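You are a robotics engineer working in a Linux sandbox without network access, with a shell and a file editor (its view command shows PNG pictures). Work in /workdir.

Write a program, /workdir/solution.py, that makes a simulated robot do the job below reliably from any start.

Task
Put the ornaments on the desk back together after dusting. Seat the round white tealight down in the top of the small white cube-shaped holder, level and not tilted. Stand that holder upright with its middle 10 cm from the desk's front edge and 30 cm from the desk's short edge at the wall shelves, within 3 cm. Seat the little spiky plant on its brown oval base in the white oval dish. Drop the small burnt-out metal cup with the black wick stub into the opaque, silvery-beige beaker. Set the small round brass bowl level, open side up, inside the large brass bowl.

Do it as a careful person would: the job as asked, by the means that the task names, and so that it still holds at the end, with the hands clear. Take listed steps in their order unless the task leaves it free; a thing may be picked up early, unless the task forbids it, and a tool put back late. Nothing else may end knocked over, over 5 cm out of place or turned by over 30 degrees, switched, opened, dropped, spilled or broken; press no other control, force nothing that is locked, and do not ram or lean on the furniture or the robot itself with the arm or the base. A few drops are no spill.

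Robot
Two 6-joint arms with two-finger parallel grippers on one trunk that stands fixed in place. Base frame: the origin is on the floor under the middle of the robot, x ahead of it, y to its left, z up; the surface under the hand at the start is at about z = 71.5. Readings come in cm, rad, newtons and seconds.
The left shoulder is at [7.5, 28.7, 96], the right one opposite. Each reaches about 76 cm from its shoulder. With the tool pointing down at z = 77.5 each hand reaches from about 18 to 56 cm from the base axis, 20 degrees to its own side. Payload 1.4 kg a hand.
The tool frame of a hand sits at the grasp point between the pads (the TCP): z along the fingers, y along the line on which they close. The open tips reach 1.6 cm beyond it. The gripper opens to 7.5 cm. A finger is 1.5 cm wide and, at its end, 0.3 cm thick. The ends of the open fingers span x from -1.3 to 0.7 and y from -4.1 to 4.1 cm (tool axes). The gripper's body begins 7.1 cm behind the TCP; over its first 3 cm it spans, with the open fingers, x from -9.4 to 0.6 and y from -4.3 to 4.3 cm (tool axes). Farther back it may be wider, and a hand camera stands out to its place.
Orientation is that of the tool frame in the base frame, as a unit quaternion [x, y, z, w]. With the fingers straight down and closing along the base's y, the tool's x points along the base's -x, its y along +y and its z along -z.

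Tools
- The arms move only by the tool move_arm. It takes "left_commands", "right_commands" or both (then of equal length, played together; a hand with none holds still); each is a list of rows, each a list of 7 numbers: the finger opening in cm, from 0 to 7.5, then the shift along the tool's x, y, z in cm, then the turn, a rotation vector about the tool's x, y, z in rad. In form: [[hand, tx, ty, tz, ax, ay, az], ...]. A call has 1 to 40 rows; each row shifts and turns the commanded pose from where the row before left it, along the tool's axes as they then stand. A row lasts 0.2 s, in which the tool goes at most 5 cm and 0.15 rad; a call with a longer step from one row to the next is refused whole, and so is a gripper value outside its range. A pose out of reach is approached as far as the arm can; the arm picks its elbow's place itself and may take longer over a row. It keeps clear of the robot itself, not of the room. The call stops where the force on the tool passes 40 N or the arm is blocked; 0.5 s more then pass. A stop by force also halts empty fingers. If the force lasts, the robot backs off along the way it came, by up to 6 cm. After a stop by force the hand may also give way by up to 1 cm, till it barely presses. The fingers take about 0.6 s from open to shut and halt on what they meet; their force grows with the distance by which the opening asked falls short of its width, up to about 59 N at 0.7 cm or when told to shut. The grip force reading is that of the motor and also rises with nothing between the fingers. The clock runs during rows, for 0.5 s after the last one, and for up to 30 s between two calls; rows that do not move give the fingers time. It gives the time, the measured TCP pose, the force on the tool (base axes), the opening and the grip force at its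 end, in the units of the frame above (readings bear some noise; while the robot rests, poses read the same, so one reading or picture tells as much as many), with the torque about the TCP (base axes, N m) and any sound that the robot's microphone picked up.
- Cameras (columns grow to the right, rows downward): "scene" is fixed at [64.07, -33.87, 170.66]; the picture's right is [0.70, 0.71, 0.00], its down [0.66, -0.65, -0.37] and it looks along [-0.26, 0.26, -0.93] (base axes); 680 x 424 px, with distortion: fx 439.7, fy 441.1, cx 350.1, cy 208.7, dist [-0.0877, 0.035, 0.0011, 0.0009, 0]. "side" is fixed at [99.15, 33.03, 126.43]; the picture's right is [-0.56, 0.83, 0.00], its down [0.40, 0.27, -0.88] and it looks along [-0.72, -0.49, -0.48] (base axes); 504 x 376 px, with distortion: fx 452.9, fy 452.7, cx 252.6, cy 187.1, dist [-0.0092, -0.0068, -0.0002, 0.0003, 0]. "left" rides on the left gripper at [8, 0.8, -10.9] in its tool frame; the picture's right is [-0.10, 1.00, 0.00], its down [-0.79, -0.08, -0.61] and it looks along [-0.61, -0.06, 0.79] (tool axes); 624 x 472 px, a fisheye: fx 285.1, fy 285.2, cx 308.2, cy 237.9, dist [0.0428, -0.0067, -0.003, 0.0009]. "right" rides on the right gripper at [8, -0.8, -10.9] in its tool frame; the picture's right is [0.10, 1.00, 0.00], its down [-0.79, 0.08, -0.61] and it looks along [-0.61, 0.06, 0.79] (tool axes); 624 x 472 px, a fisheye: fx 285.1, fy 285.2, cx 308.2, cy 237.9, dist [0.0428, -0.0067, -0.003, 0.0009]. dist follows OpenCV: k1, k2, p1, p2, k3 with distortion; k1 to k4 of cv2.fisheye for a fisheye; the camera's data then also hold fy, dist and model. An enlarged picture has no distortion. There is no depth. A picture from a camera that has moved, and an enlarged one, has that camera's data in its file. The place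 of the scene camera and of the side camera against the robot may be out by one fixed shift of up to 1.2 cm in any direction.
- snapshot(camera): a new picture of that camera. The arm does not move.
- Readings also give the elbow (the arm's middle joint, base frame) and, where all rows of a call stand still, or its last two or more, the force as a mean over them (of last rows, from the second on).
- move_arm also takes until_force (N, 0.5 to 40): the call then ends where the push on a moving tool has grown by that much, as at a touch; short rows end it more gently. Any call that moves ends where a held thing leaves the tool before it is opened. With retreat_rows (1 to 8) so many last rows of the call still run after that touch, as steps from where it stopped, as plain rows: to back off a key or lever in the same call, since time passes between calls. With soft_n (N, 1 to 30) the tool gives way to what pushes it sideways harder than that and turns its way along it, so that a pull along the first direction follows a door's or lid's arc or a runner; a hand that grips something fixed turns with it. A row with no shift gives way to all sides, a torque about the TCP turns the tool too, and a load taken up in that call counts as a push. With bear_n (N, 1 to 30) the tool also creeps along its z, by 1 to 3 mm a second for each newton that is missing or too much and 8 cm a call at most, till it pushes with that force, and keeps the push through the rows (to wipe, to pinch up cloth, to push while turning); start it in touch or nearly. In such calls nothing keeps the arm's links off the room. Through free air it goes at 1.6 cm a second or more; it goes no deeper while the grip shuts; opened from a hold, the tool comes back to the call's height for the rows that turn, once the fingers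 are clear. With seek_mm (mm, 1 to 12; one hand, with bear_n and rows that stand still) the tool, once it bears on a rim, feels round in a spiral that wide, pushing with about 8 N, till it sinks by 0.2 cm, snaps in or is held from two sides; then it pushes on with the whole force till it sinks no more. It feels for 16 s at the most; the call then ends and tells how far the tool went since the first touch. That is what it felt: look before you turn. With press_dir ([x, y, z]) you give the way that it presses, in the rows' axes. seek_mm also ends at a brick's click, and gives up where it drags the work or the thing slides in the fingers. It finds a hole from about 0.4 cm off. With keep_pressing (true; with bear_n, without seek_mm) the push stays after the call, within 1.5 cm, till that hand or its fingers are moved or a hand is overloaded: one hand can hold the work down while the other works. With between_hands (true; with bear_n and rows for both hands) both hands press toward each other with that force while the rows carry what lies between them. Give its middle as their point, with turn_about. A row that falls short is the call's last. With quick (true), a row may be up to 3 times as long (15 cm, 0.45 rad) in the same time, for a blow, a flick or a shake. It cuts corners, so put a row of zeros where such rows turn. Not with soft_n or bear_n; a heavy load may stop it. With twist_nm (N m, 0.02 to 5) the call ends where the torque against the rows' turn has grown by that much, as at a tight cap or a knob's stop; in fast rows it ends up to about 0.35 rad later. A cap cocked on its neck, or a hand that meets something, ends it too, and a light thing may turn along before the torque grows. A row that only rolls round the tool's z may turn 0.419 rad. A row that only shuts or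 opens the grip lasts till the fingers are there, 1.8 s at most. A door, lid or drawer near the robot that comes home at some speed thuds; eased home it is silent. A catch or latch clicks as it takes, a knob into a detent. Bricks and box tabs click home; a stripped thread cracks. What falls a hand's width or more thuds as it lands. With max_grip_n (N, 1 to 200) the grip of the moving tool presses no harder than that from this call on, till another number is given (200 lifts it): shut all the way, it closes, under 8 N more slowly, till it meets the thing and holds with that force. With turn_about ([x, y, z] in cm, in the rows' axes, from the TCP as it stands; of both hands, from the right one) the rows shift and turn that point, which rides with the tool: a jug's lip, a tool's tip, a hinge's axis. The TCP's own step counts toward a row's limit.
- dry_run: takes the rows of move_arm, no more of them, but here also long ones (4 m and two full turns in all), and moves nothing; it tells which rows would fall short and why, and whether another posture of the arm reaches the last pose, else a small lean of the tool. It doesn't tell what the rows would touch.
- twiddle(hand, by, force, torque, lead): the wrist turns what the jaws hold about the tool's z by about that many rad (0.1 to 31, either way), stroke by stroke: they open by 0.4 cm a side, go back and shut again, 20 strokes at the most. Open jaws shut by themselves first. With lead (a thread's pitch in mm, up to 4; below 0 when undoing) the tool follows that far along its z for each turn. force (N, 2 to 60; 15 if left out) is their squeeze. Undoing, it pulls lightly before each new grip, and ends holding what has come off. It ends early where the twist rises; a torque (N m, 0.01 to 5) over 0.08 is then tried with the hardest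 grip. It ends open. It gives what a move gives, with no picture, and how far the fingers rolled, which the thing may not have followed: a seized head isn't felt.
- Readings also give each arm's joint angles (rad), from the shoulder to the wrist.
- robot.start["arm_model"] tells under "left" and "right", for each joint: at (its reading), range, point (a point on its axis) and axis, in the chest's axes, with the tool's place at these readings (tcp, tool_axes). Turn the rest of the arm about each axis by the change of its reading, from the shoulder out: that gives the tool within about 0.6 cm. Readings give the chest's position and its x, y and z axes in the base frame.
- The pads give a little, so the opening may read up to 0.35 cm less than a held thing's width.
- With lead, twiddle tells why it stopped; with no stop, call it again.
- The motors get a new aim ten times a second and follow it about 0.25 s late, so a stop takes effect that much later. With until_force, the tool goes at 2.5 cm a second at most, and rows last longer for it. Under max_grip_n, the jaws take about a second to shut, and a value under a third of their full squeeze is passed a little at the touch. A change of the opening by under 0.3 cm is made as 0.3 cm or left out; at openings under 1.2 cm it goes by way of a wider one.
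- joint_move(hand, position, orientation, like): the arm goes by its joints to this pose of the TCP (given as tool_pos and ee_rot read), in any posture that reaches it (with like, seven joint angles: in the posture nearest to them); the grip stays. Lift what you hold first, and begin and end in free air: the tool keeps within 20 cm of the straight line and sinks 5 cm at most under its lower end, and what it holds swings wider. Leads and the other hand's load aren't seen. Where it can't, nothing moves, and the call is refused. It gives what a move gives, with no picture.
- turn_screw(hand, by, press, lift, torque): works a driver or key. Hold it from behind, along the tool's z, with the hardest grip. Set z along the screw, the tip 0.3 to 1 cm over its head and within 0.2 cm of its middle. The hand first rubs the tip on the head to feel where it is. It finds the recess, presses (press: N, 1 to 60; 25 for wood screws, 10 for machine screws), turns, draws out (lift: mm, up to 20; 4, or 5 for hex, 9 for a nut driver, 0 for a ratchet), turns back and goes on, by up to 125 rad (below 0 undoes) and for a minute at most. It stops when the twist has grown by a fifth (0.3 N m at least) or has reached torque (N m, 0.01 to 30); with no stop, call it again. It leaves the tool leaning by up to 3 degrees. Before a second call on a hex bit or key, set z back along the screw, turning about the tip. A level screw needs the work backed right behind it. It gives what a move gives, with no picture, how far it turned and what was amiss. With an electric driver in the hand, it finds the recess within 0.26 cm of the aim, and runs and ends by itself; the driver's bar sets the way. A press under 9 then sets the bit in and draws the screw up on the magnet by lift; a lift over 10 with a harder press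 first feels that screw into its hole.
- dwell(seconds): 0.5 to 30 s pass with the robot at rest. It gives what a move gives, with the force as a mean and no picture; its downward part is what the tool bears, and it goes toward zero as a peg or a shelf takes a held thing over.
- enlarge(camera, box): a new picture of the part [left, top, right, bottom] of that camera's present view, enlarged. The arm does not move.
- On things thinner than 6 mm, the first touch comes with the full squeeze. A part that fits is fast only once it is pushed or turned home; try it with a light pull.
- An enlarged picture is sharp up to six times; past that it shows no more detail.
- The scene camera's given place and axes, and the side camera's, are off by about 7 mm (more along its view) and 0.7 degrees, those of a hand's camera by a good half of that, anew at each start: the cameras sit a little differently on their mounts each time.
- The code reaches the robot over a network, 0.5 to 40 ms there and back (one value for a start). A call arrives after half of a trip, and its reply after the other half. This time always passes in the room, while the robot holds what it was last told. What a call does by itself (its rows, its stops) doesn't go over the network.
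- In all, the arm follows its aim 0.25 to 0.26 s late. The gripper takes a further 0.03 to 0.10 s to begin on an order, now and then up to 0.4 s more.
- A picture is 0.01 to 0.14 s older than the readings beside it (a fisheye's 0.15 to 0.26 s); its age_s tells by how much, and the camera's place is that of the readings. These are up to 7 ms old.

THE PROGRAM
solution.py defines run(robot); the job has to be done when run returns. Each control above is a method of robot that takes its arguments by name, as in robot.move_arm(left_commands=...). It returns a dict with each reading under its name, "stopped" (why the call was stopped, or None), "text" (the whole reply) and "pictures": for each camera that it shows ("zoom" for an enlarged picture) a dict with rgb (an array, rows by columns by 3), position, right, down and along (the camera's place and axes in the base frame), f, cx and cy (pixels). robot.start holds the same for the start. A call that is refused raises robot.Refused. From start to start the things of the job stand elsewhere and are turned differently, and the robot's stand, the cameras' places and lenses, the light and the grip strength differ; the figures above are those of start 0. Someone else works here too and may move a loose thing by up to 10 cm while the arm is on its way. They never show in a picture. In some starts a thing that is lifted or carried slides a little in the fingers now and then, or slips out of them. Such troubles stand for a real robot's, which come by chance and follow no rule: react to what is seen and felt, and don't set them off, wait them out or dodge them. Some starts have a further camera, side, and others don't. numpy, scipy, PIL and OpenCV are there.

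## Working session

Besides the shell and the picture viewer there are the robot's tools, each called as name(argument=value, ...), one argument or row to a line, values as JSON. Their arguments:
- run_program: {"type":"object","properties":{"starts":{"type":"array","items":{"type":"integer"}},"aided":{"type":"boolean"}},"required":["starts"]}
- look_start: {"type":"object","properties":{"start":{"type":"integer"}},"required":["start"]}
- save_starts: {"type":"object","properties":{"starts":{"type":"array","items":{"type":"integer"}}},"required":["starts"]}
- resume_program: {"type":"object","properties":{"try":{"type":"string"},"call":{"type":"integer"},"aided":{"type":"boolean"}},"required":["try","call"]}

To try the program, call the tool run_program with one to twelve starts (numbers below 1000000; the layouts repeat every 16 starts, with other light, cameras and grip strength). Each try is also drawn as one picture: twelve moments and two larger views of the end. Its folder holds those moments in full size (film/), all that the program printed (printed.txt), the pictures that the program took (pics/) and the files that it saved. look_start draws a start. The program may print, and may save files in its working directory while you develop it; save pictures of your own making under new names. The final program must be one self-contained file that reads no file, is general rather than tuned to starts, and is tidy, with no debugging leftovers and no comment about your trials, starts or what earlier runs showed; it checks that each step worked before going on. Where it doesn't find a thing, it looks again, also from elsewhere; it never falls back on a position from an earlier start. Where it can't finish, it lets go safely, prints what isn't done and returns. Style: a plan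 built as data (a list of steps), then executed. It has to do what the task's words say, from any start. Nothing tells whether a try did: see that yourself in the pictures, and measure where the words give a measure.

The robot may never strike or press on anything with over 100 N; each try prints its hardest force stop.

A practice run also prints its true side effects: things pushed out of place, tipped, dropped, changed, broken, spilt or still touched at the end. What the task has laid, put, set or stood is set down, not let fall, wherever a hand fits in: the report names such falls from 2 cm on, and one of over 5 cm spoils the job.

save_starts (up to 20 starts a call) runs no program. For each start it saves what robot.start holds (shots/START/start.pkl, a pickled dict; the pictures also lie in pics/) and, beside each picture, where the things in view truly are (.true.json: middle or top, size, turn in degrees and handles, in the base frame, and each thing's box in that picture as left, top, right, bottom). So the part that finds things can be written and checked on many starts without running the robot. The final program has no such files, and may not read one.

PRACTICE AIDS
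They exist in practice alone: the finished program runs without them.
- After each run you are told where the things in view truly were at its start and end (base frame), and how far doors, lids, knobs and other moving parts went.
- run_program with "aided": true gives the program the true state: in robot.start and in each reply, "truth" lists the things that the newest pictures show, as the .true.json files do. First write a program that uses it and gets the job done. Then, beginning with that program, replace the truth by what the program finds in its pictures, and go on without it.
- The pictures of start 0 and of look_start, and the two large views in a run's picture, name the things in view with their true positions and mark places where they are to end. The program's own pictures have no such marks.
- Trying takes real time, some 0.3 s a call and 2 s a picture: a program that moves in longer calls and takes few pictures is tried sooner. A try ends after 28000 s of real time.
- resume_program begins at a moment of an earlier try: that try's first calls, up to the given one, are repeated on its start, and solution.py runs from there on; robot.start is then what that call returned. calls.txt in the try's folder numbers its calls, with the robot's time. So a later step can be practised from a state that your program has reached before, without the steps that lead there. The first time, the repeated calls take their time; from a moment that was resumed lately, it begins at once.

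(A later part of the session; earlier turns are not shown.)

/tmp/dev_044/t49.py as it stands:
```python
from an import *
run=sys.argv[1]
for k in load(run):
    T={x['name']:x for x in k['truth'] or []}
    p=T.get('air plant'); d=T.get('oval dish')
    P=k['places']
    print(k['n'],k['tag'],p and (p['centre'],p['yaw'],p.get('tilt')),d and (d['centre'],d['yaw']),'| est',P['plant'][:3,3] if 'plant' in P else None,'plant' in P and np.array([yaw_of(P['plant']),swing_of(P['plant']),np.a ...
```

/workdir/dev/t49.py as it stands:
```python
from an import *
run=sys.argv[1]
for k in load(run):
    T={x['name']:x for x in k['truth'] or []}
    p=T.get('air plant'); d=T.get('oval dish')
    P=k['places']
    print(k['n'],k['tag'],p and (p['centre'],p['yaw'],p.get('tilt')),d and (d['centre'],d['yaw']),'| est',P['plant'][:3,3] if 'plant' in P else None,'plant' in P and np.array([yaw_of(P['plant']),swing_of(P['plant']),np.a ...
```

```bash
cd /workdir && python sm.py 045 | cut -c1-260; cat dev/p2_vision.py dev/p3_survey.py
```

```text
start123 .78(0.4,0.4,4) .69/.83(0.3,0.0,0) .70(0.2,0.1,1) .96(0.1,0.0,1) .99(0.6,0.0,1) H0.5 | tilt [0, 0, 0, 0, 0] real 1086.64 cpu 142.96
start132 .99(0.1,0.2,2) .73/.98(0.2,0.0,0) .61(1.9,0.1,5) .93(0.1,0.2,1) .99(0.5,0.1,3) H0.2 | tilt [0, 0, 0, 0, 0] real 1141.37 cpu 155.70
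start133 .96(0.1,0.2,1) .66/.97(0.3,0.0,0) .76(0.5,0.3,1) .97(0.2,0.1,1) .98(0.5,0.0,1) H0.3 | tilt [0, 0, 0, 0, 0] real 1064.81 cpu 133.01
start134 .92(0.2,0.2,1) .56/.89(0.2,0.0,0) .62(0.1,0.3,2) .92(0.4,0.1,1) .99(0.5,0.0,1) H0.2 | tilt [0, 0, 0, 0, 0] real 1124.06 cpu 153.15
start135 .94(0.1,0.1,4) .73/.91(0.3,0.0,0) .70(0.1,0.3,2) .97(0.1,0.2,1) .98(0.6,0.0,2) H0.4 | tilt [0, 0, 0, 0, 0] real 1104.65 cpu 140.46
start136 .95(0.4,0.2,3) .71/.91(0.2,0.0,0) .78(1.5,0.1,1) .81(0.2,0.2,1) .98(1.0,0.0,2) H0.5 | tilt [0, 0, 0, 0, 0] real 1156.44 cpu 140.02
start137 .99(0.2,0.2,1) .71/.98(0.2,0.0,0) .70(0.1,0.3,2) .97(0.1,0.1,2) .97(0.5,0.1,3) H0.4 | tilt [0, 0, 0, 0, 0] real 1158.86 cpu 135.63
start138 .00(0.1,0.2,1) .76/.94(0.4,0.0,0) .68(0.2,0.3,2) .97(0.1,0.1,1) .97(0.8,0.0,2) H0.2 | tilt [0, 0, 0, 0, 0] real 1124.14 cpu 147.52
      #154 280s MOVED the burnt-out cup was moved
start139 .82(0.3,0.3,3) .68/.94(0.1,0.0,0) .66(0.2,0.1,1) .95(0.1,0.2,0) .99(0.7,0.0,1) H0.3 | tilt [0, 0, 0, 0, 0] real 1159.86 cpu 137.04
start140 .91(0.2,0.2,1) .76/.99(0.4,0.0,0) .52(0.5,0.6,2) .95(0.1,0.2,1) .99(0.4,0.1,1) H0.4 | tilt [0, 0, 0, 0, 0] real 1183.98 cpu 149.32
start141 .99(0.1,0.2,2) .69/.93(0.3,0.0,0) .72(0.8,0.4,3) .95(0.2,0.1,1) .98(0.7,0.1,1) H0.4 | tilt [0, 0, 0, 0, 0] real 1118.74 cpu 134.16
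start142 .96(0.1,0.2,2) .74/.98(0.6,0.0,0) .80(0.3,0.6,3) .99(0.2,0.1,0) .99(0.6,0.1,2) H0.6 | tilt [0, 0, 0, 0, 0] real 1242.77 cpu 177.06
         m88 r n=15 g=0.0 d=[ -2.35 -13.86  -1.75] pos=[33.7, 8.45, 81.19] F=[2.0, 2.4, 0.9] gap=2.38 gf=0.1 stopped in row 9 (right hand): the held thing left the tool; the co
      #88 155s TROUBLE the right arm stopped on its way (stopped in row 9 (right hand): the held thing left the tool; the commanded pose is now the measured one)
# ---------------------------------------------------------------- pictures

def look_up(image, pixels):
    """Interpolated values of an image at any array of pixel places; zero outside."""
    flat = np.asarray(pixels, np.float32).reshape(-1, 2)
    padded = np.vstack([flat, np.zeros((1024 - len(flat) % 1024, 2), np.float32)]).reshape(-1, 1024, 2)
    values = cv2.remap(image, padded, None, cv2.INTER_LINEAR)
    return values.reshape((-1,) + image.shape[2:])[:len(flat)].reshape(pixels.shape[:-1] + image.shape[2:])


def blur(image, sigma):
    return cv2.GaussianBlur(image, (0, 0), sigma)


class Edges:
    """The gradients of an image, and how strong one must be to stand out of the grain."""

    def __init__(self, rgb, least_grain=1.0):
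        smooth = blur(rgb.astype(np.float32), 0.9)
        self.dx, self.dy = cv2.Sobel(smooth, -1, 1, 0) / 8, cv2.Sobel(smooth, -1, 0, 1) / 8
        self.power = (self.dx ** 2 + self.dy ** 2).mean(-1)
        lit = (smooth.max(-1) < 245) & (smooth.min(-1) > 60)
        self.grain = np.clip(2.5 * np.sqrt(np.percentile(self.power[lit], 30)), least_grain, 3.0) if lit.any() else 3.0
        self.blurred = {}

    @cached_property
    def directions(self):
        """Edge directions as doubled angles, nearly of length one whatever the contrast."""
        doubled = np.dstack([(self.dx ** 2 - self.dy ** 2).mean(-1), 2 * (self.dx * self.dy).mean(-1)])
        return doubled / (cv2.dilate(self.power, np.ones((3, 3))) + self.grain ** 2)[..., None]

    def widened(self, sigma):
        if sigma not in self.blurred:
            self.blurred[sigma] = blur(self.directions, sigma) * sigma
        return self.blurred[sigma]

    def across(self, pixels, normals, reach):
        """Offsets along the normals at which edges run the right way, and their weights."""
        steps = np.arange(-reach - 1, reach + 1.5)
        places = pixels[:, None] + steps[:, None] * normals[:, None]
        dx, dy = look_up(self.dx, places), look_up(self.dy, places)
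        nx, ny = normals[:, 0, None, None], normals[:, 1, None, None]
        right = np.sqrt(((dx * nx + dy * ny) ** 2).mean(-1))
        wrong = np.sqrt(((dy * nx - dx * ny) ** 2).mean(-1))[:, 1:-1]
        before, here, after = right[:, :-2], right[:, 1:-1], right[:, 2:]
        peak = (here > before) & (here >= after)
        offsets = steps[1:-1] + peak * 0.5 * (before - after) / np.minimum(before - 2 * here + after, -1e-6)
        strength = np.maximum(here - 1.5 * wrong, 0) ** 2
        return offsets, peak * strength / (strength + self.grain ** 2)


def doubled_angle(normals):
    return np.c_[normals[:, 0] ** 2 - normals[:, 1] ** 2, 2 * normals[:, 0] * normals[:, 1]]


class Picture:
    """One picture with its lens. Points are given in the camera's own frame."""

    def __init__(self, data):
        self.rgb = data["rgb"]
        axes = np.array([data["right"], data["down"], data["along"]], float).T
        self.stated_pose = pose(data["position"], Rotation.from_matrix(axes).as_matrix())
        self.focal = np.array([data["f"], data.get("fy", data["f"])])
        self.middle = np.array([data["cx"], data["cy"]])
        self.distortion = data.get("dist")
        self.fisheye = data.get("model") == "fisheye"
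        self.gain = np.ones(3, np.float32)
        self.free = np.zeros(self.rgb.shape[:2], np.uint8)
        self.free[3:-3, 3:-3] = 1
        if self.fisheye:
            dark = cv2.morphologyEx((self.rgb.max(-1) < 12).astype(np.uint8), cv2.MORPH_OPEN, np.ones((7, 7)))
            self.free[cv2.dilate(dark, np.ones((11, 11))) > 0] = 0

    @cached_property
    def edges(self):
        return Edges(self.rgb)

    @cached_property
    def hue_edges(self):
        light = np.log(blur(self.rgb.astype(np.float32), 0.6) + 15)
        return Edges(128 + 130 * (light[..., :2] - light[..., 2:]), least_grain=2.5)

    def project(self, points):
        if self.fisheye:
            off = length(points[..., :2]) + 1e-9
            angle = np.minimum(np.arctan2(off, points[..., 2]), 1.6)
            flat = points[..., :2] * (angle * np.polyval([*self.distortion[::-1], 1], angle ** 2) / off)[..., None]
        else:
            flat = np.clip(points[..., :2] / np.maximum(points[..., 2:], 1e-3), -4, 4)
            if self.distortion is not None:
                k1, k2, p1, p2, k3 = self.distortion
                x, y = flat[..., 0], flat[..., 1]
                r = x * x + y * y
                flat = np.stack([x * k + 2 * p1 * x * y + p2 * (r + 2 * x * x),
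                                 y * k + 2 * p2 * x * y + p1 * (r + 2 * y * y)], -1)
        return flat * self.focal + self.middle

    def shows(self, pixels):
        return look_up(self.free, pixels) > 0

    def match_exposure(self, whole):
        """Give an enlarged picture the brightness of the whole picture that it is a part of."""
        rows, columns = np.mgrid[4:self.rgb.shape[0] - 4:6, 4:self.rgb.shape[1] - 4:6]
        pixels = np.c_[columns.ravel(), rows.ravel()]
        there = whole.project(np.c_[(pixels - self.middle) / self.focal, np.ones(len(pixels))])
        own, other = look_up(self.rgb, pixels) + 1.0, look_up(whole.rgb, there) + 1.0
        fair = whole.shows(there) & (np.maximum(own, other).max(1) < 250) & (other.min(1) > 40)
        if fair.sum() > 50:
            self.gain = np.median(other[fair] / own[fair], 0).astype(np.float32)

    def cover(self, points):
        """Leave out the part of the picture that a body with these points takes up."""
        pixels = self.project(points[points[:, 2] > 0.5])
        hull = cv2.convexHull(pixels.round().astype(np.int32))
        cv2.fillConvexPoly(self.free, hull, 0)
        cv2.polylines(self.free, [hull], True, 0, max(2, int(0.03 * self.focal[0])))


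@dataclass
class Line:
    """The visible outline of one thing in one picture, in the thing's frame."""
    name: str
    picture: Picture
    points: np.ndarray
    tangents: np.ndarray
    weights: np.ndarray

    @property
    def edges(self):
        return self.picture.hue_edges if SHAPES[self.name].brown else self.picture.edges


class View:
    """Pictures from one camera pose, and the matching of outlines against them."""

    def __init__(self, pictures, camera):
        self.pictures, self.camera = pictures, camera

    def add(self, enlarged):
        enlarged.match_exposure(self.pictures[0])
        self.pictures.append(enlarged)

    def pixels(self, picture, points):
        return picture.project(carry(inverse(self.camera), points))

    def slant(self, point):
        """How far from straight above a point is seen."""
        return np.arccos(unit(self.camera[:3, 3] - point) @ UP)

    def colours(self, points):
        """Colours at points of the room, from the last picture that shows each; NaN if none."""
        out = np.full(points.shape, np.nan, np.float32)
        for picture in self.pictures:
            pixels = self.pixels(picture, points)
            shown = picture.shows(pixels)
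            out[shown] = look_up(picture.rgb, pixels[shown]) * picture.gain
        return out

    def unhidden(self, points, places, own=None):
        free = np.ones(len(points), bool)
        for name, placed in places.items():
            if name not in (own, "desk"):
                back = inverse(placed)
                free &= ~SHAPES[name].hides(carry(back, points), carry(back, self.camera[:3, 3]))
        return free

    def lines(self, name, places):
        """A thing's outline, each part in the last picture that shows it."""
        placed = places[name]
        points, tangents = SHAPES[name].outline(carry(inverse(placed), self.camera[:3, 3]))
        left = self.unhidden(carry(placed, points), places, name)
        found = []
        for picture in reversed(self.pictures):
            pixels = self.pixels(picture, carry(placed, points))
            take = left & picture.shows(pixels)
            if take.any():
                crowd = (length(pixels[take, None] - pixels[take]) < 2.5).sum(1)
                found.append(Line(name, picture, points[take], tangents[take], 1 / crowd))
            left &= ~take
        return found

    def trace(self, line, placed):
        """A line's points in the room, their pixels and normals, and pixels per cm of shift."""
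        points = carry(placed, line.points)
        pixels = self.pixels(line.picture, points)
        slope = np.stack([(self.pixels(line.picture, points + step) - pixels) / 0.01
                          for step in 0.01 * np.eye(3)], -1)
        along = unit((slope @ (line.tangents @ placed[:3, :3].T)[..., None])[..., 0])
        return points, pixels, np.c_[-along[:, 1], along[:, 0]], slope

    def support(self, name, places):
        """The share of a thing's visible outline that has edges under it, and the visible share."""
        total = backed = shown = 0.0
        for line in self.lines(name, places):
            _, pixels, normals, slope = self.trace(line, places[name])
            allowed = max(2.2, SHAPES[name].rough * np.median(length(normals[:, None] @ slope)))
            offsets, weights = line.edges.across(pixels, normals, round(allowed))
            backed += line.weights @ (weights * np.exp(-(offsets / allowed) ** 4)).max(1)
            total += line.weights.sum()
            shown += len(line.points)
        whole = len(SHAPES[name].outline(carry(inverse(places[name]), self.camera[:3, 3]))[0])
        return backed / max(total, 1e-9), shown / whole

    def search(self, lines, places, spread, pivot, effort=1.0):
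        """The joint shift and turn of these lines that best brings them onto edges."""
        random = np.random.default_rng(0)
        traced = [(line, *self.trace(line, places[line.name])) for line in lines]
        best = np.zeros((1, 6))
        for count, scale, sigma, keep in ((3000, 1.0, 4.0, 30), (1500, 0.35, 2.8, 12), (600, 0.12, 1.6, 1)):
            count = int(count * effort)
            tries = best[random.integers(len(best), size=count)] + scale * random.normal(size=(count, 6))
            tries[:len(best)] = best
            changes, score = tries * spread, np.zeros(count)
            for line, points, pixels, normals, slope in traced:
                motion = np.concatenate([slope, np.cross((points - pivot)[:, None], slope)], -1)
                moved = pixels + (changes @ motion.reshape(-1, 6).T).reshape(count, -1, 2)
                wanted = doubled_angle(normals) * line.weights[:, None]
                score += look_up(line.edges.widened(sigma), moved).reshape(count, -1) @ wanted.ravel()
            best = tries[np.argsort(0.1 * (tries ** 2).sum(1) - score)[:keep]]
        return best[0] * spread

    def fit(self, places, spreads, camera_spread=None, pivot=None, expected=None, hinge=None,
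            reaches=(7, 5, 4, 3, 3, 2)):
        """Adjust the things named in spreads (about hinge or their feet) and the camera (about pivot) to the edges.

        A spread holds the expected error of three shifts and three turns; 0 keeps one fixed. The camera's
        counts from its expected pose.
        """
        lines = [line for name in spreads for line in self.lines(name, places)]
        slots = {name: slice(6 * i + 6, 6 * i + 12) for i, name in enumerate(spreads)}
        pivot = self.camera[:3, 3].copy() if pivot is None else pivot
        prior = np.concatenate([np.zeros(6) if camera_spread is None else camera_spread, *spreads.values()])
        stiffness, total = 1 / np.maximum(prior, 1e-6) ** 2, np.zeros(len(prior))
        if expected is not None:
            total[:6] = nudge_between(expected, self.camera, pivot)
        for reach in reaches if lines else ():
            rows, found = [], []
            hinges = {name: places[name][:3, 3] if hinge is None else hinge for name in spreads}
            for line in lines:
                points, pixels, normals, slope = self.trace(line, places[line.name])
                push = (normals[:, None] @ slope)[:, 0]
                row = np.zeros((len(points), len(prior)))
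                row[:, :6] = -np.c_[push, np.cross(points - pivot, push)]
                row[:, slots[line.name]] = np.c_[push, np.cross(points - hinges[line.name], push)]
                rows.append(row)
                found.append((*line.edges.across(pixels, normals, reach), line.weights))
            rows, change = np.vstack(rows), np.zeros(len(prior))
            offsets, strengths, weights = map(np.concatenate, zip(*found))
            for _ in range(5):
                pull = strengths * np.exp(-0.5 * ((offsets - (rows @ change)[:, None]) / (0.45 * reach)) ** 2)
                mass = pull.sum(1) + 1e-9
                weighted = rows.T * (0.3 * weights * mass / (mass + 0.2))
                change = np.linalg.solve(weighted @ rows + np.diag(stiffness),
                                         weighted @ ((pull * offsets).sum(1) / mass) - stiffness * total)
            total += change
            self.camera = nudged(self.camera, change[:6], pivot)
            for name, slot in slots.items():
                places[name] = nudged(places[name], change[slot], hinges[name])

    def refined(self, name, places, freedom, effort=0.2, hinge=None):
        """A thing's pose fitted from where it is or from a search around there; also its support."""
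        pivot, results = places[name][:3, 3] if hinge is None else hinge, []
        change = self.search(self.lines(name, places), places, freedom, pivot, effort)
        for start, handicap in ((places[name], 0.0), (nudged(places[name], change, pivot), 0.04)):
            trial = {**places, name: start}
            self.fit(trial, {name: freedom}, hinge=hinge, reaches=(5, 4, 3, 2))
            backed, shown = self.support(name, trial)
            results.append((backed - handicap, (trial[name], backed, shown)))
        return max(results, key=lambda result: result[0])[1]


def spread_of(level=0.0, height=0.0, tilt=0.0, yaw=0.0):
    return np.array([level, level, height, tilt, tilt, yaw])


# ---------------------------------------------------------------- finding things

CONTAINERS = {"tealight": "holder", "plant": "dish", "burnt-out cup": "beaker", "small bowl": "large bowl"}
SEARCH_ORDER = ["large bowl", "small bowl", "dish", "beaker", "holder", "plant", "burnt-out cup", "tealight"]
ON_END = 47 * DEG                                 # the tilt at which the plant lies on its tufted end
WORK_AREA = (15.0, 75.0, -65.0, 60.0)             # least and greatest x and y within the arms' reach

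# Brightness and warmth (1 - blue / red) of a thing's top, relative to the desk's colour.
LOOKS = {"tealight": ((0.5, 1.4), (-0.2, 0.12)), "burnt-out cup": ((0.35, 1.5), (-0.25, 0.12)),
         "holder": ((0.4, 1.3), (-0.25, 0.12)), "dish": ((0.4, 1.4), (-0.25, 0.4)),
         "beaker": ((0.1, 0.9), (0.06, 0.5)), "plant": ((0.1, 0.7), (0.17, 0.8)),
         "small bowl": ((0.25, 1.1), (0.12, 0.55)), "large bowl": ((0.25, 1.1), (0.12, 0.55))}


def tints(colours):
    return colours.mean(-1), 1 - (colours[..., 2] + 0.01) / (colours[..., 0] + 0.01)


class Overhead:
    """A view redrawn as seen from straight above, where level rims keep their shape."""

    def __init__(self, view, per_cm, area=WORK_AREA):
        self.eye, self.per_cm, self.origin = view.camera[:3, 3], per_cm, np.array(area[::2])
        x, y = np.meshgrid(np.arange(*area[:2], 1 / per_cm), np.arange(*area[2:], 1 / per_cm))
        rgb = view.colours(np.dstack([x, y, np.full(x.shape, DESK_Z)]))
        shown = cv2.erode(np.isfinite(rgb[..., 0]).astype(np.uint8), np.ones((9, 9)))
        self.rgb = np.nan_to_num(rgb)
        self.directions = blur(Edges(self.rgb).directions * shown[..., None], 1.2)

    def matches(self, image, points, wanted, height, yaws, count, apart):
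        """The best places (x, y, yaw) for level points at which the image should be wanted(spin)."""
        scale = (self.eye[2] - DESK_Z) / (self.eye[2] - DESK_Z - height)
        half = int(length(points[:, :2]).max() * scale * self.per_cm) + 2
        scores = []
        for yaw in yaws:
            spin = turn(yaw * UP)[:2, :2]
            column, row = (half + points[:, :2] @ spin.T * scale * self.per_cm).round().astype(int).T
            stencil = np.zeros((2 * half + 1, 2 * half + 1, image.shape[2]), np.float32)
            np.add.at(stencil, (row, column), wanted(spin))
            scores.append(sum(cv2.filter2D(image[..., i], -1, stencil[..., i], borderType=cv2.BORDER_CONSTANT)
                              for i in range(image.shape[2])))
        best, which = np.max(scores, 0), np.argmax(scores, 0)
        found = []
        for _ in range(count):
            row, column = np.unravel_index(best.argmax(), best.shape)
            seen_at = self.origin + np.array([column, row]) / self.per_cm
            found.append((*(self.eye[:2] + (seen_at - self.eye[:2]) / scale), yaws[which[row, column]]))
            cv2.circle(best, (int(column), int(row)), int(apart * self.per_cm), -1e9, -1)
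        return found

    def drawings(self, points, tangents, weights, *search):
        """The best places for a line drawing."""
        return self.matches(self.directions, points,
                            lambda spin: -doubled_angle(tangents[:, :2] @ spin.T) * weights[:, None], *search)

    def patches(self, image, shape, ring, margin, *search):
        """The best places for a patch of high values with low ones around it."""
        a, b, z = ring
        inside = np.vstack([shape.ring(a * share, b * share, z) for share in (0.3, 0.6, 0.85)])
        around = np.vstack([shape.ring(a + margin * share, b + margin * share, z) for share in (0.5, 0.75, 1.0)])
        weights = np.repeat([1.0, -0.8], len(inside))[:, None]
        return self.matches(image.astype(np.float32)[..., None], np.r_[inside, around], lambda spin: weights, z, *search)

    def guesses(self, name, desk):
        """Poses on the desk at which a thing may stand."""
        shape = SHAPES[name]
        brightness, warmth = tints(blur(self.rgb, 1) / desk)
        yaws = np.arange(0, shape.symmetry + 1e-6, 0.4 / shape.wall[-1][0] if shape.rims else 10 * DEG)
        if shape.brown:
            brown = blur(np.clip(warmth, 0, 0.35) * (brightness < 0.7), 2)
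            found = self.patches(brown, shape, max(shape.wall), 2.2, yaws, 12, 3)
        else:
            rims = np.vstack([shape.ring(*ring, 96) for ring in shape.rims])
            found = self.drawings(rims, unit(np.roll(rims, -1, 0) - np.roll(rims, 1, 0)), np.ones(len(rims)),
                                  shape.rims[0][2], yaws, 20 if shape.radius < 6 else 6, 1.5)
        if name == "burnt-out cup":
            spots = cv2.morphologyEx(brightness, cv2.MORPH_BLACKHAT, np.ones((2 * self.per_cm - 1,) * 2))
            found += self.patches(spots, shape, shape.marks[0], 0.6, yaws, 8, 1.5)
        return [standing(x, y, DESK_Z, yaw) for x, y, yaw in found]


def median_colour(view, points):
    colours = view.colours(points)
    colours = colours[np.isfinite(colours[:, 0])]
    return np.median(colours, 0) + 1 if len(colours) else np.full(3, np.nan)


def drop_along(view, desk, edge, outward, least):
    """How clearly the top is brighter than the floor along an edge, of which least points have to show."""
    top, floor = (view.colours(carry(desk, edge + off * np.array(outward))).mean(1) for off in (-1.2, 1.2))
    return min(1, 1.3 * np.sum(top > 1.12 * floor) / max(np.isfinite(top + floor).sum(), least))


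def find_desk(view):
    """The pose of the corner where the front edge meets the short edge at the shelves."""
    front, side = np.arange(-60, 15, 0.5), np.arange(-12, 35, 0.5)
    points = np.r_[np.outer(front, [0, 1]), np.outer(side, [1, 0])]
    tangents = np.r_[np.tile([0, 1], (len(front), 1)), np.tile([1, 0], (len(side), 1))]
    weights = np.r_[np.where(front < 0, 1.0, -2.0), np.where(side > 0, 2.0, -1.0)]
    overhead = Overhead(view, 3, (0.0, 90.0, -70.0, 80.0))
    best, found = 0.45, None
    for x, y, yaw in overhead.drawings(points, tangents, weights, 0, np.arange(-12, 12.1, 1) * DEG, 12, 2.5):
        trial = {"desk": standing(x, y, DESK_Z, yaw)}
        view.fit(trial, {"desk": spread_of(1, yaw=2 * DEG)}, reaches=(4, 3, 2))
        backed, shown = view.support("desk", trial)
        corner_shown = np.isfinite(view.colours(carry(trial["desk"], [[3, 1.2, 0], [0, -8, 0]]))).all()
        at_front = drop_along(view, trial["desk"], np.outer(np.arange(1.0, 50), [0, -1, 0]), (-1, 0, 0), 20)
        at_side = drop_along(view, trial["desk"], np.outer(np.arange(1.0, 25), [1, 0, 0]), (0, 1, 0), 3)
        score = backed * at_front * (0.85 + 0.15 * at_side)
        if corner_shown and shown > 0.3 and score > best:
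            best, found = score, trial["desk"]
    return found


def desk_colour(view, places):
    grid = carry(places["desk"], list(product(np.arange(2.0, 30, 1.5), np.arange(-90.0, -2, 1.5), [0])))
    return median_colour(view, grid[view.unhidden(grid, places)])


def has_dark_middle(view, placed):
    """Whether a dark spot lies in or near the middle of a tealight's tin."""
    middles = np.array([(x, y, 0.2) for x, y in product(np.arange(-0.8, 0.9, 0.2), repeat=2) if np.hypot(x, y) < 0.9])
    ring = SHAPES["burnt-out cup"].ring(1, 1, 0, 16)
    inner, outer = (view.colours(carry(placed, middles[:, None] + radius * ring)).mean(-1) for radius in (0.25, 0.9))
    return (inner.max(1) < 0.8 * np.median(outer, 1)).any()


def resemblance(view, name, places, desk):
    """How well the colours at a thing's place suit it, from 0 to 1."""
    shape, placed = SHAPES[name], places[name]
    a, b, z = shape.rims[-1] if shape.rims else max(shape.wall)
    top = np.vstack([shape.ring(a * share, b * share, z) for share in (0.5, 0.7, 0.85)])
    seen = tints(median_colour(view, carry(placed, top)) / desk)
    if not all(low <= value <= high for value, (low, high) in zip(seen, LOOKS[name])):
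        return 0.0
    if name not in ("tealight", "burnt-out cup") or has_dark_middle(view, placed) == (name == "burnt-out cup"):
        return 1.0
    return 0.68 if name == "burnt-out cup" and is_home("tealight", places) else 0.0      # it may lie bottom up


def tuft_shown(view, name, placed, desk):
    """How olive the picture is where a thing's tuft of spikes should be, from 0 to 1."""
    tuft = SHAPES[name].tuft
    if tuft is None:
        return 0.0
    points = np.vstack([tuft.ring(r, r, z, 12) for z in np.arange(7, 10.6, 0.5) for r in (0.3, 0.15 * z - 0.6)])
    r, g, b = np.nan_to_num(view.colours(carry(placed, points)) / desk).T + 0.01
    return np.mean(np.clip(10 * (g - b - 1.6 * (r - g)) / (r + g + b), 0, 1))


def without(places, names):
    return {name: placed for name, placed in places.items() if name not in names}


def seated_in(name, placed):
    """The pose of something in the middle of a container's floor."""
    return placed @ pose(UP * SHAPES[name].floor)


def fits_in(name, other):
    hollow = other != "desk" and SHAPES[other].hollow
    return bool(hollow) and (np.max(SHAPES[name].wall, 0)[:2] < hollow[-1][:2]).all()


def stands_in(name, other, places):
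    """Whether a thing fits into another one's hollow and has its foot over it."""
    if not fits_in(name, other):
        return False
    shape, foot = SHAPES[other], carry(inverse(places[other]), places[name][:3, 3])
    return shape.beyond(shape.hollow, np.r_[foot[:2], shape.height]) < -0.5


def container_of(name, places):
    around = [other for other in places if stands_in(name, other, places)]
    return min(around, key=lambda other: SHAPES[other].radius, default=None)


def is_home(name, places):
    return name in CONTAINERS and name in places and container_of(name, places) == CONTAINERS[name]


def collides(name, places):
    """Whether a thing would stand in the wall of another one."""
    skin = carry(places[name], np.r_[SHAPES[name].points, [UP * SHAPES[name].height / 2]])
    return any(SHAPES[other].beyond(SHAPES[other].wall, carry(inverse(placed), skin)).min() < -1
               for other, placed in places.items()
               if other not in (name, "desk") and not stands_in(name, other, places)
               and not stands_in(other, name, places))


def likenesses(name):
    """Turns that leave a thing as it is."""
    shape = SHAPES[name]
    return turns([0.0] if shape.tuft else np.arange(0, 2 * np.pi - 0.01, shape.symmetry or 7.5 * DEG))


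def freedom_of(name, level, height=0.0, tilt=0.0):
    turn_per_cm = 1.2 * DEG if name == "desk" else 11 * DEG * bool(SHAPES[name].symmetry)
    return spread_of(level, height, tilt, level * turn_per_cm)


def evidence(view, name, places, desk):
    """How well the outline and the colours bear out a thing at its place, from 0 to 1."""
    backed, shown = view.support(name, places)
    score = backed * min(1, shown + (min(0.6, 3 * shown) if container_of(name, places) else 0.3))
    return score if is_home(name, places) else score * resemblance(view, name, places, desk)


def way_of_resting(view, name, places, desk):
    """Tell by its tuft which way a thing faces, and whether it has tipped onto its end; also the evidence."""
    shape, options = SHAPES[name], []
    tipped = shape.swung(ON_END)
    tipped[2, 3] -= carry(tipped, shape.points)[:, 2].min()
    for stood in places[name] @ turns([0, np.pi]):
        fallen, _, _ = view.refined(name, {**places, name: stood @ tipped}, freedom_of(name, 1.0, 0.1, 2 * DEG))
        options += [(evidence(view, name, {**places, name: placed}, desk), tuft_shown(view, name, placed, desk), placed)
                    for placed in (stood, fallen)]
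    note("resting", [option[:2] for option in options])  # DEV
    score, tuft, placed = max(options, key=lambda option: option[0] + option[1] - 0.12 * tilt_of(option[2]))
    return placed, score * min(1.2, 0.3 + 2 * tuft)


def find_thing(view, name, places, guesses):
    """The best of these guesses for a thing on the desk or in a container, and the evidence for it."""
    desk = desk_colour(view, places)
    best, found = 0.0, None
    for guess in guesses:
        trial = {**places, name: guess.copy()}
        x, y, _ = carry(inverse(places["desk"]), guess[:3, 3])
        if x < -1 or y > 1 or collides(name, trial):
            continue
        container, freedom = container_of(name, trial), freedom_of(name, 0.7)
        if container:
            trial[name][2, 3] = seated_in(container, places[container])[2, 3]
            freedom = freedom_of(name, 0.7, 0.15, 2.5 * DEG)
        trial[name], _, _ = view.refined(name, trial, freedom)
        score = evidence(view, name, trial, desk)
        if score > best and not collides(name, trial):
            best, found = score, trial[name]
    if found is not None and SHAPES[name].tuft:
        return way_of_resting(view, name, {**places, name: found}, desk)
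    return found, best
```

```bash
cd /workdir && ls runs | sed 's/_start.*//' | sort | uniq -c | awk '$1>=5{printf "%s:%s ",$2,$1}'; echo; for f in $(grep -l "held thing left\|has left the hand" runs/0*/log.txt); do d=$(dirname $f); if ! grep -q INJECT $f; then echo "$d $(grep -c 'stopped in row.*held thing left' $f) $(grep 'held thing left' $f | grep '^   m' | sed 's/.*\(m[0-9]* . n=[0-9]*\).*\(pos=[^]]*]\).*\(gap=[0-9.]*\).*/\1 \2 \3/' | tr '\n' ';') | $(grep -h '^#.*load' $f | awk '{print $4}' | uniq | tr '\n' ' ') | $(tail -1 $d/printed.txt | cut -c1-70)"; fi; done
```

```text
005:12 009:8 010:12 013:8 014:10 016:6 017:12 018:12 031:12 035:12 036:12 044:12 045:12 
runs/008_start5 2 m33 l n=18 pos=[39.64, 4.64, 83.37] gap=1.99; | tealight holder plant burnt-out small  | [False, True, True, True, False]
runs/010_start35 4 m171 r n=26 pos=[33.26, -16.36, 85.12] gap=0.0;m193 r n=27 pos=[34.15, -28.58, 86.08] gap=0.0; | tealight holder plant burnt-out small  | All done.
runs/013_start35 2 m200 r n=24 pos=[33.04, -16.37, 87.99] gap=0.0; | tealight holder plant burnt-out small  | All done.
runs/018_start79 2 m228 r n=9 pos=[35.9, -16.26, 88.03] gap=0.0; | tealight holder plant burnt-out small  | Not done: set the small bowl in the large bowl
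runs/018_start82 1 m144 l n=6 pos=[49.53, 13.58, 80.74] gap=1.96; | tealight holder plant burnt-out small  | Not done: seat the plant in the oval dish
runs/029_start35 2 m26 r n=8 pos=[33.82, -16.91, 85.12] gap=0.04; | small  | 
runs/030_start79 2 m28 r n=9 pos=[38.45, -15.25, 86.23] gap=0.0; | small  | 
runs/031_start91 2 m143 l n=11 pos=[54.58, 19.01, 82.66] gap=1.73; | tealight holder plant burnt-out small  | Not done: seat the plant in the oval dish
runs/035_start94 2 m206 r n=15 pos=[29.41, -40.5, 87.75] gap=0.0; | tealight holder plant burnt-out small  | All done.
runs/038_start82 1 m30 l n=7 pos=[52.29, 11.07, 80.37] gap=0.06; | plant  | 
runs/039_start82 1 m18 l n=19 pos=[37.73, 31.68, 77.78] gap=4.82; | plant  | Setback the plant hangs on end and has to be stood up on the desk
runs/044_start123 2 m75 l n=38 pos=[39.1, -1.83, 83.98] gap=1.95; | tealight holder plant burnt-out small  | Not done: seat the tealight in its holder
runs/045_start142 2 m88 r n=15 pos=[33.7, 8.45, 81.19] gap=2.38; | tealight holder plant burnt-out small  | All done.
```

```bash
cd /workdir && for r in 045_start132 045_start136; do echo $r; python dev/t49.py $r 2>&1 | tail -14 | cut -c1-200; done
```

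```text
045_start132
210 look ([49.7, 27.7, 77.8], -85.0, 0) None | est [49.61 29.31 72.23] [-84.6   -2.85   3.7 ] (array([ 36.28, -24.03,  76.68]), array([-0.25,  0.9 ,  0.35]), array([ 0.04,  0.37, -0.93]))
212 look ([49.7, 27.7, 77.8], -85.0, 0) None | est [49.61 29.31 72.23] [-84.6   -2.85   3.7 ] (array([ 36.22, -23.71,  76.56]), array([-0.25,  0.9 ,  0.35]), array([ 0.03,  0.37, -0.93]))
214 look ([49.7, 27.7, 77.8], -85.0, 0) None | est [49.61 29.31 72.23] [-84.6   -2.85   3.7 ] (array([ 35.65, -24.04,  78.28]), array([-0.24,  0.91,  0.33]), array([ 0.02,  0.35, -0.94]))
217 look ([49.7, 27.7, 77.8], -85.0, 0) None | est [49.61 29.31 72.23] [-84.6   -2.85   3.7 ] (array([ 52.34, -21.21,  88.43]), array([0.46, 0.8 , 0.39]), array([ 0.27,  0.29, -0.92]))
219 look ([49.7, 27.7, 77.8], -85.0, 0) None | est [49.61 29.31 72.23] [-84.6   -2.85   3.7 ] (array([ 53.37, -21.55,  85.85]), array([0.44, 0.81, 0.39]), array([ 0.3 ,  0.27, -0.91]))
221 look ([49.7, 27.7, 77.8], -85.0, 0) None | est [49.61 29.31 72.23] [-84.6   -2.85   3.7 ] (array([ 53.53, -22.4 ,  83.26]), array([0.44, 0.82, 0.37]), array([ 0.3 ,  0.26, -0.92]))
223 look ([49.7, 27.7, 77.8], -85.0, 0) None | est [49.61 29.31 72.23] [-84.6   -2.85   3.7 ] (array([ 53.32, -22.7 ,  79.82]), array([0.42, 0.82, 0.39]), array([ 0.33,  0.26, -0.91]))
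226 look ([49.7, 27.7, 77.8], -85.0, 0) None | est [49.61 29.31 72.23] [-84.6   -2.85   3.7 ] (array([ 53.29, -22.55,  78.34]), array([0.42, 0.82, 0.4 ]), array([ 0.36,  0.26, -0.9 ]))
233 look ([49.7, 27.7, 77.8], -85.0, 0) None | est [49.61 29.31 72.23] [-84.6   -2.85   3.7 ] (array([ 52.93, -22.06,  78.04]), array([0.42, 0.81, 0.4 ]), array([ 0.35,  0.26, -0.9 ]))
236 look ([49.7, 27.7, 77.8], -85.0, 0) None | est [49.61 29.31 72.23] [-84.6   -2.85   3.7 ] (array([ 53.3 , -22.23,  78.71]), array([0.44, 0.81, 0.39]), array([ 0.33,  0.26, -0.91]))
238 look ([49.7, 27.7, 77.8], -85.0, 0) None | est [49.61 29.31 72.23] [-84.6   -2.85   3.7 ] (array([ 53.18, -22.4 ,  76.8 ]), array([0.45, 0.8 , 0.39]), array([ 0.32,  0.26, -0.91]))
243 look ([49.7, 27.7, 77.8], -85.0, 0) None | est [49.61 29.31 72.23] [-84.6   -2.85   3.7 ] (array([ 53.65, -20.76,  91.46]), array([ 0.96, -0.28,  0.02]), array([ 0.08,  0.2 , -0.98]))
244 down ([49.7, 27.7, 77.8], -85.0, 0) None | est [49.61 29.31 72.23] [-84.6   -2.85   3.7 ] (array([ 53.65, -20.76,  91.46]), array([ 0.96, -0.28,  0.02]), array([ 0.08,  0.2 , -0.98]))
254 survey ([49.7, 27.7, 77.8], -85.0, 0) None | est [49.62 29.31 72.23] [-84.6   -2.85   3.7 ] None
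045_start136
209 look ([52.0, 32.9, 77.8], 85.0, 0) None | est [51.97 34.54 72.25] [84.28 -0.57 -0.13] (array([ 37.33, -13.56,  86.66]), array([-0.07,  0.95, -0.31]), array([ 0.21, -0.29, -0.93]))
211 look ([52.0, 32.9, 77.8], 85.0, 0) None | est [51.97 34.54 72.25] [84.28 -0.57 -0.13] (array([ 38.27, -13.79,  83.68]), array([-0.12,  0.93, -0.34]), array([ 0.2 , -0.32, -0.93]))
213 look ([52.0, 32.9, 77.8], 85.0, 0) None | est [51.97 34.54 72.25] [84.28 -0.57 -0.13] (array([ 38.43, -14.44,  80.83]), array([-0.12,  0.93, -0.34]), array([ 0.2 , -0.32, -0.93]))
216 look ([52.0, 32.9, 77.8], 85.0, 0) None | est [51.97 34.54 72.25] [84.28 -0.57 -0.13] (array([ 38.66, -15.5 ,  77.05]), array([-0.12,  0.93, -0.34]), array([ 0.2 , -0.31, -0.93]))
218 look ([52.0, 32.9, 77.8], 85.0, 0) None | est [51.97 34.54 72.25] [84.28 -0.57 -0.13] (array([ 38.75, -15.62,  77.06]), array([-0.13,  0.93, -0.35]), array([ 0.19, -0.32, -0.93]))
220 look ([52.0, 32.9, 77.8], 85.0, 0) None | est [51.97 34.54 72.25] [84.28 -0.57 -0.13] (array([ 38.25, -15.58,  78.53]), array([-0.14,  0.93, -0.34]), array([ 0.16, -0.31, -0.94]))
223 look ([52.0, 32.9, 77.8], 85.0, 0) None | est [51.97 34.54 72.25] [84.28 -0.57 -0.13] (array([ 53.32, -14.69,  87.81]), array([-0.87,  0.34, -0.36]), array([ 0.38, -0.01, -0.93]))
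225 look ([52.0, 32.9, 77.8], 85.0, 0) None | est [51.97 34.54 72.25] [84.28 -0.57 -0.13] (array([ 54.5 , -14.93,  84.89]), array([-0.85,  0.35, -0.39]), array([ 0.41, -0.01, -0.91]))
227 look ([52.0, 32.9, 77.8], 85.0, 0) None | est [51.97 34.54 72.25] [84.28 -0.57 -0.13] (array([ 54.65, -15.07,  81.94]), array([-0.85,  0.35, -0.39]), array([ 0.41, -0.02, -0.91]))
230 look ([52.0, 32.9, 77.8], 85.0, 0) None | est [51.97 34.54 72.25] [84.28 -0.57 -0.13] (array([ 54.59, -15.31,  78.98]), array([-0.85,  0.35, -0.39]), array([ 0.41, -0.02, -0.91]))
232 look ([52.0, 32.9, 77.8], 85.0, 0) None | est [51.97 34.54 72.25] [84.28 -0.57 -0.13] (array([ 55.04, -15.27,  77.21]), array([-0.84,  0.35, -0.41]), array([ 0.43, -0.03, -0.9 ]))
238 look ([52.0, 32.9, 77.8], 85.0, 0) None | est [51.97 34.54 72.25] [84.28 -0.57 -0.13] (array([ 51.86, -24.2 ,  91.1 ]), array([ 0.97, -0.23,  0.05]), array([ 0.04, -0.04, -1.  ]))
239 down ([52.0, 32.9, 77.8], 85.0, 0) None | est [51.97 34.54 72.25] [84.28 -0.57 -0.13] (array([ 51.86, -24.2 ,  91.1 ]), array([ 0.97, -0.23,  0.05]), array([ 0.04, -0.04, -1.  ]))
247 survey ([52.0, 32.9, 77.8], 85.0, 0) None | est [51.96 34.54 72.25] [84.32 -0.57 -0.13] None
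```

```bash
cd /workdir && for r in 045_start132 045_start136; do echo $r; awk '/inspect/{c++} c==2' runs/$r/log.txt | grep -v "survey\|locate\|drift" | sed -n 1,60p | cut -c1-170 | awk '/ load plant|set_down|close_in|grip|resting|inspect|find_near|^   m.*g=0.0|^   m.*g=6/' | tail -32; done
```

```text
045_start132
#101 171s inspect [0.20 0.00 0.00]
#111 179s resting [[0.73 0.04] [0.44 0.01] [0.64 0.59] [0.62 0.12]]
#111 179s grip left [-0.65  0.    4.35] yaw 180 tilt 150.0 7.04
#111 179s grip left [-0.65  0.    4.35] yaw 180 tilt 150.0 7.04
#120 207s close_in 13 [0.17 0.24 0.06] 0.54
#123 211s close_in 13 [ 0.11  0.05 -0.15] 1.04
   m124 l n=1 g=0.0 d=[0. 0. 0.] pos=[34.47, 28.46, 75.33] F=[-0.2, 0.0, 2.7] gap=5.56 gf=25.5   
   m126 l n=9 g=0.0 d=[-1.48 -0.02 -2.61] pos=[34.2, 28.5, 77.77] F=[-0.6, -2.1, -3.4] gap=5.56 gf=25.5   
#127 218s load plant [0.87 0.85 0.83 0.50 0.30 0.29 0.25 0.17 0.14 0.78 0.80 0.80 0.57 0.29 0.25 0.75 0.77 0.69 0.60 0.21 0.25] [ 1.62 -0.1   4.07] yaw -176 tilt 147.7
   m128 l n=11 g=0.0 d=[-2.88 -0.08 -5.26] pos=[34.27, 28.78, 83.71] F=[-0.2, -1.3, -3.0] gap=5.56 gf=25.1   
   m129 l n=19 g=0.0 d=[-7.53 11.6   3.72] pos=[49.96, 29.84, 84.4] F=[-4.1, -0.8, 0.0] gap=5.56 gf=25.2   
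#130 227s load plant [0.86 0.85 0.84 0.53 0.30 0.31 0.17 0.17 0.15 0.75 0.87 0.82 0.62 0.16 0.22 0.74 0.82 0.77 0.66 0.21 0.16] [ 2.49 -0.13  3.41] yaw -176 tilt 133.5
   m131 l n=7 g=0.0 d=[ 0.7  -0.26  3.08] pos=[49.94, 29.01, 81.88] F=[-0.1, 0.6, 1.5] gap=5.56 gf=25.6   
#132 231s load plant [0.95 0.92 0.83 0.74 0.42 0.34 0.13 0.18 0.12 0.75 0.85 0.79 0.37 0.15 0.20 0.71 0.78 0.74 0.56 0.21 0.13] [ 2.47 -0.15  3.4 ] yaw -175 tilt 133.6
   m133 l n=7 g=0.0 d=[ 1.3  -0.23  2.72] pos=[49.64, 28.57, 78.89] F=[3.4, 1.0, 1.4] gap=5.56 gf=25.0   
#134 235s load plant [0.70 0.65 0.61 0.60 0.33 0.28 0.16 0.14 -0.03 0.55 0.60 0.52 0.37 0.10 0.10 0.51 0.52 0.50 0.27 0.13 0.05] [ 2.52 -0.17  3.4 ] yaw -175 tilt 132.8
#134 235s close_in 13 [ 0.17  0.1  -0.12] 1.00
   m135 l n=9 g=0.0 d=[1.24 0.06 1.85] pos=[49.73, 28.43, 76.61] F=[-0.6, 0.8, 1.1] gap=5.56 gf=25.4   
#136 238s load plant [0.43 0.38 0.40 0.18 0.15 0.12 0.06 0.01 -0.02 0.30 0.30 0.32 0.17 0.05 0.05 0.26 0.22 0.23 0.17 0.07 -0.02] [ 2.52 -0.17  3.4 ] yaw -175 tilt 132.8
#136 238s set_down [-0.05  0.24  0.52]
   m137 l n=1 g=6.9 d=[0. 0. 0.] pos=[49.74, 28.36, 76.63] F=[-1.6, 0.1, 1.8] gap=6.87 gf=0.1   
   m138 l n=13 g=6.9 d=[-6.06  0.27 -9.77] pos=[49.66, 28.51, 86.87] F=[-0.2, -0.6, -1.6] gap=6.87 gf=0.1   
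#142 249s resting [[0.60 0.04] [0.42 0.01] [0.51 0.54] [0.48 0.49]]
#142 249s find_near plant 0.61 [49.61 29.69 72.23] yaw -87 tilt 4.7
045_start136
#116 194s close_in 13 [ 0.04 -0.06 -0.07] 1.67
   m117 l n=1 g=0.0 d=[0. 0. 0.] pos=[38.3, 29.46, 75.68] F=[-1.1, -0.8, 0.5] gap=5.54 gf=25.2   
   m119 l n=9 g=0.0 d=[-1.48  0.02 -2.61] pos=[37.62, 29.38, 77.83] F=[0.3, 0.3, -3.9] gap=5.54 gf=25.5   
#120 200s load plant [0.86 0.81 0.80 0.36 0.35 0.25 0.10 0.07 0.09 0.84 0.78 0.67 0.54 0.41 0.22 0.74 0.74 0.60 0.41 0.36 0.20] [1.77 0.07 4.06] yaw 177 tilt 146.8
   m121 l n=11 g=0.0 d=[-2.79  0.04 -5.31] pos=[37.64, 29.4, 83.75] F=[0.3, 0.6, -3.2] gap=5.54 gf=25.3   
   m122 l n=23 g=0.0 d=[-9.11 -7.81  4.35] pos=[51.85, 30.46, 85.58] F=[-5.3, 1.3, -0.3] gap=5.54 gf=24.7   
#123 210s load plant [0.92 0.88 0.89 0.46 0.33 0.36 0.24 0.17 0.02 0.80 0.90 0.83 0.47 0.19 0.26 0.76 0.85 0.76 0.47 0.14 0.21] [1.78 0.06 4.03] yaw 177 tilt 146.4
   m124 l n=7 g=0.0 d=[ 1.   -0.06  2.94] pos=[52.03, 31.14, 82.87] F=[-3.5, -0.4, 0.2] gap=5.54 gf=25.2   
#125 214s load plant [0.90 0.82 0.81 0.41 0.39 0.29 0.23 0.19 -0.01 0.76 0.86 0.75 0.45 0.22 0.22 0.74 0.83 0.76 0.42 0.14 0.24] [1.86 0.15 3.99] yaw 176 tilt 144.9
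   m126 l n=7 g=0.0 d=[1.38 0.14 2.71] pos=[52.16, 31.53, 79.84] F=[-0.4, -0.4, 1.4] gap=5.54 gf=25.2   
#127 217s load plant [0.78 0.77 0.76 0.37 0.37 0.22 0.26 0.15 -0.04 0.68 0.75 0.63 0.23 0.12 0.23 0.67 0.69 0.69 0.18 0.11 0.20] [1.85 0.13 4.01] yaw 176 tilt 145.2
   m128 l n=5 g=0.0 d=[1.21 0.31 1.39] pos=[51.91, 31.46, 78.07] F=[1.3, 0.4, 2.0] gap=5.54 gf=25.2   
#129 221s load plant [0.58 0.62 0.55 0.46 0.38 0.25 0.22 0.14 0.14 0.48 0.66 0.53 0.18 0.09 0.14 0.49 0.59 0.51 0.13 0.01 0.11] [2.56 0.06 3.39] yaw 177 tilt 133.8
#129 221s close_in 13 [-0.13  0.74  0.48] 0.87
   m130 l n=4 g=0.0 d=[-0.88  0.11  0.03] pos=[51.44, 31.89, 77.75] F=[3.5, -2.1, -1.0] gap=5.54 gf=25.2   
   m131 l n=4 g=0.0 d=[-0.7  -0.41 -0.48] pos=[51.48, 32.28, 78.06] F=[-0.6, -0.4, -1.8] gap=5.54 gf=25.2   
   m132 l n=4 g=0.0 d=[-0.2  -0.4  -0.46] pos=[52.02, 32.3, 78.85] F=[-2.6, 0.2, -0.6] gap=5.54 gf=25.0   
#133 226s load plant [0.72 0.65 0.67 0.25 0.27 0.13 0.13 0.07 -0.09 0.54 0.64 0.56 0.16 0.09 0.15 0.59 0.57 0.55 0.13 0.03 0.15] [2.48 0.04 3.43] yaw 178 tilt 135.2
#133 226s close_in 13 [-0.24  0.02 -0.32] 1.01
   m134 l n=10 g=0.0 d=[1.35 0.21 2.01] pos=[52.28, 32.34, 77.36] F=[-1.2, 0.4, 1.3] gap=5.54 gf=25.2   
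#135 231s load plant [0.63 0.58 0.58 0.52 0.19 0.17 0.13 -0.01 -0.06 0.46 0.56 0.41 0.19 0.09 0.12 0.42 0.49 0.45 0.10 0.03 0.07] [2.45 0.03 3.46] yaw 178 tilt 136.0
#135 231s set_down [-0.38 -0.82 -1.11]
   m136 l n=11 g=0.0 d=[1.63 0.41 0.75] pos=[52.03, 31.84, 76.83] F=[-4.9, 1.8, 4.3] gap=5.57 gf=24.9   
#137 235s load plant [0.51 0.38 0.39 0.31 0.28 0.13 0.16 0.14 0.05 0.41 0.44 0.41 0.20 0.05 0.03 0.26 0.15 0.31 0.24 0.06 -0.03] [2.45 0.03 3.46] yaw 178 tilt 136.0
#137 235s set_down [-0.21 -0.71 -0.55]
   m138 l n=7 g=0.0 d=[1.23 0.23 0.27] pos=[52.13, 32.05, 76.58] F=[3.1, -0.5, 5.9] gap=5.54 gf=25.1   
#139 239s load plant [0.22 0.17 0.15 0.09 0.06 0.04 -0.01 0.01 0.04 0.12 0.09 0.19 0.07 -0.01 -0.07 0.04 0.01 0.06 -0.03 -0.07 -0.12] [2.45 0.03 3.46] yaw 178 tilt 136.0
#139 239s set_down [-0.39 -1.39 -0.33]
   m140 l n=1 g=6.9 d=[0. 0. 0.] pos=[51.75, 31.75, 75.5] F=[-2.4, 1.2, 3.0] gap=6.83 gf=0.0   
   m141 l n=14 g=6.9 d=[-9.58  0.12 -9.51] pos=[51.68, 31.62, 86.94] F=[-0.8, -0.2, -2.0] gap=6.86 gf=0.0   
#146 250s resting [[0.65 0.68] [0.57 0.55] [0.58 0.02] [0.56 0.00]]
#146 250s find_near plant 0.78 [51.46 34.88 72.25] yaw 86 tilt 0.6
```

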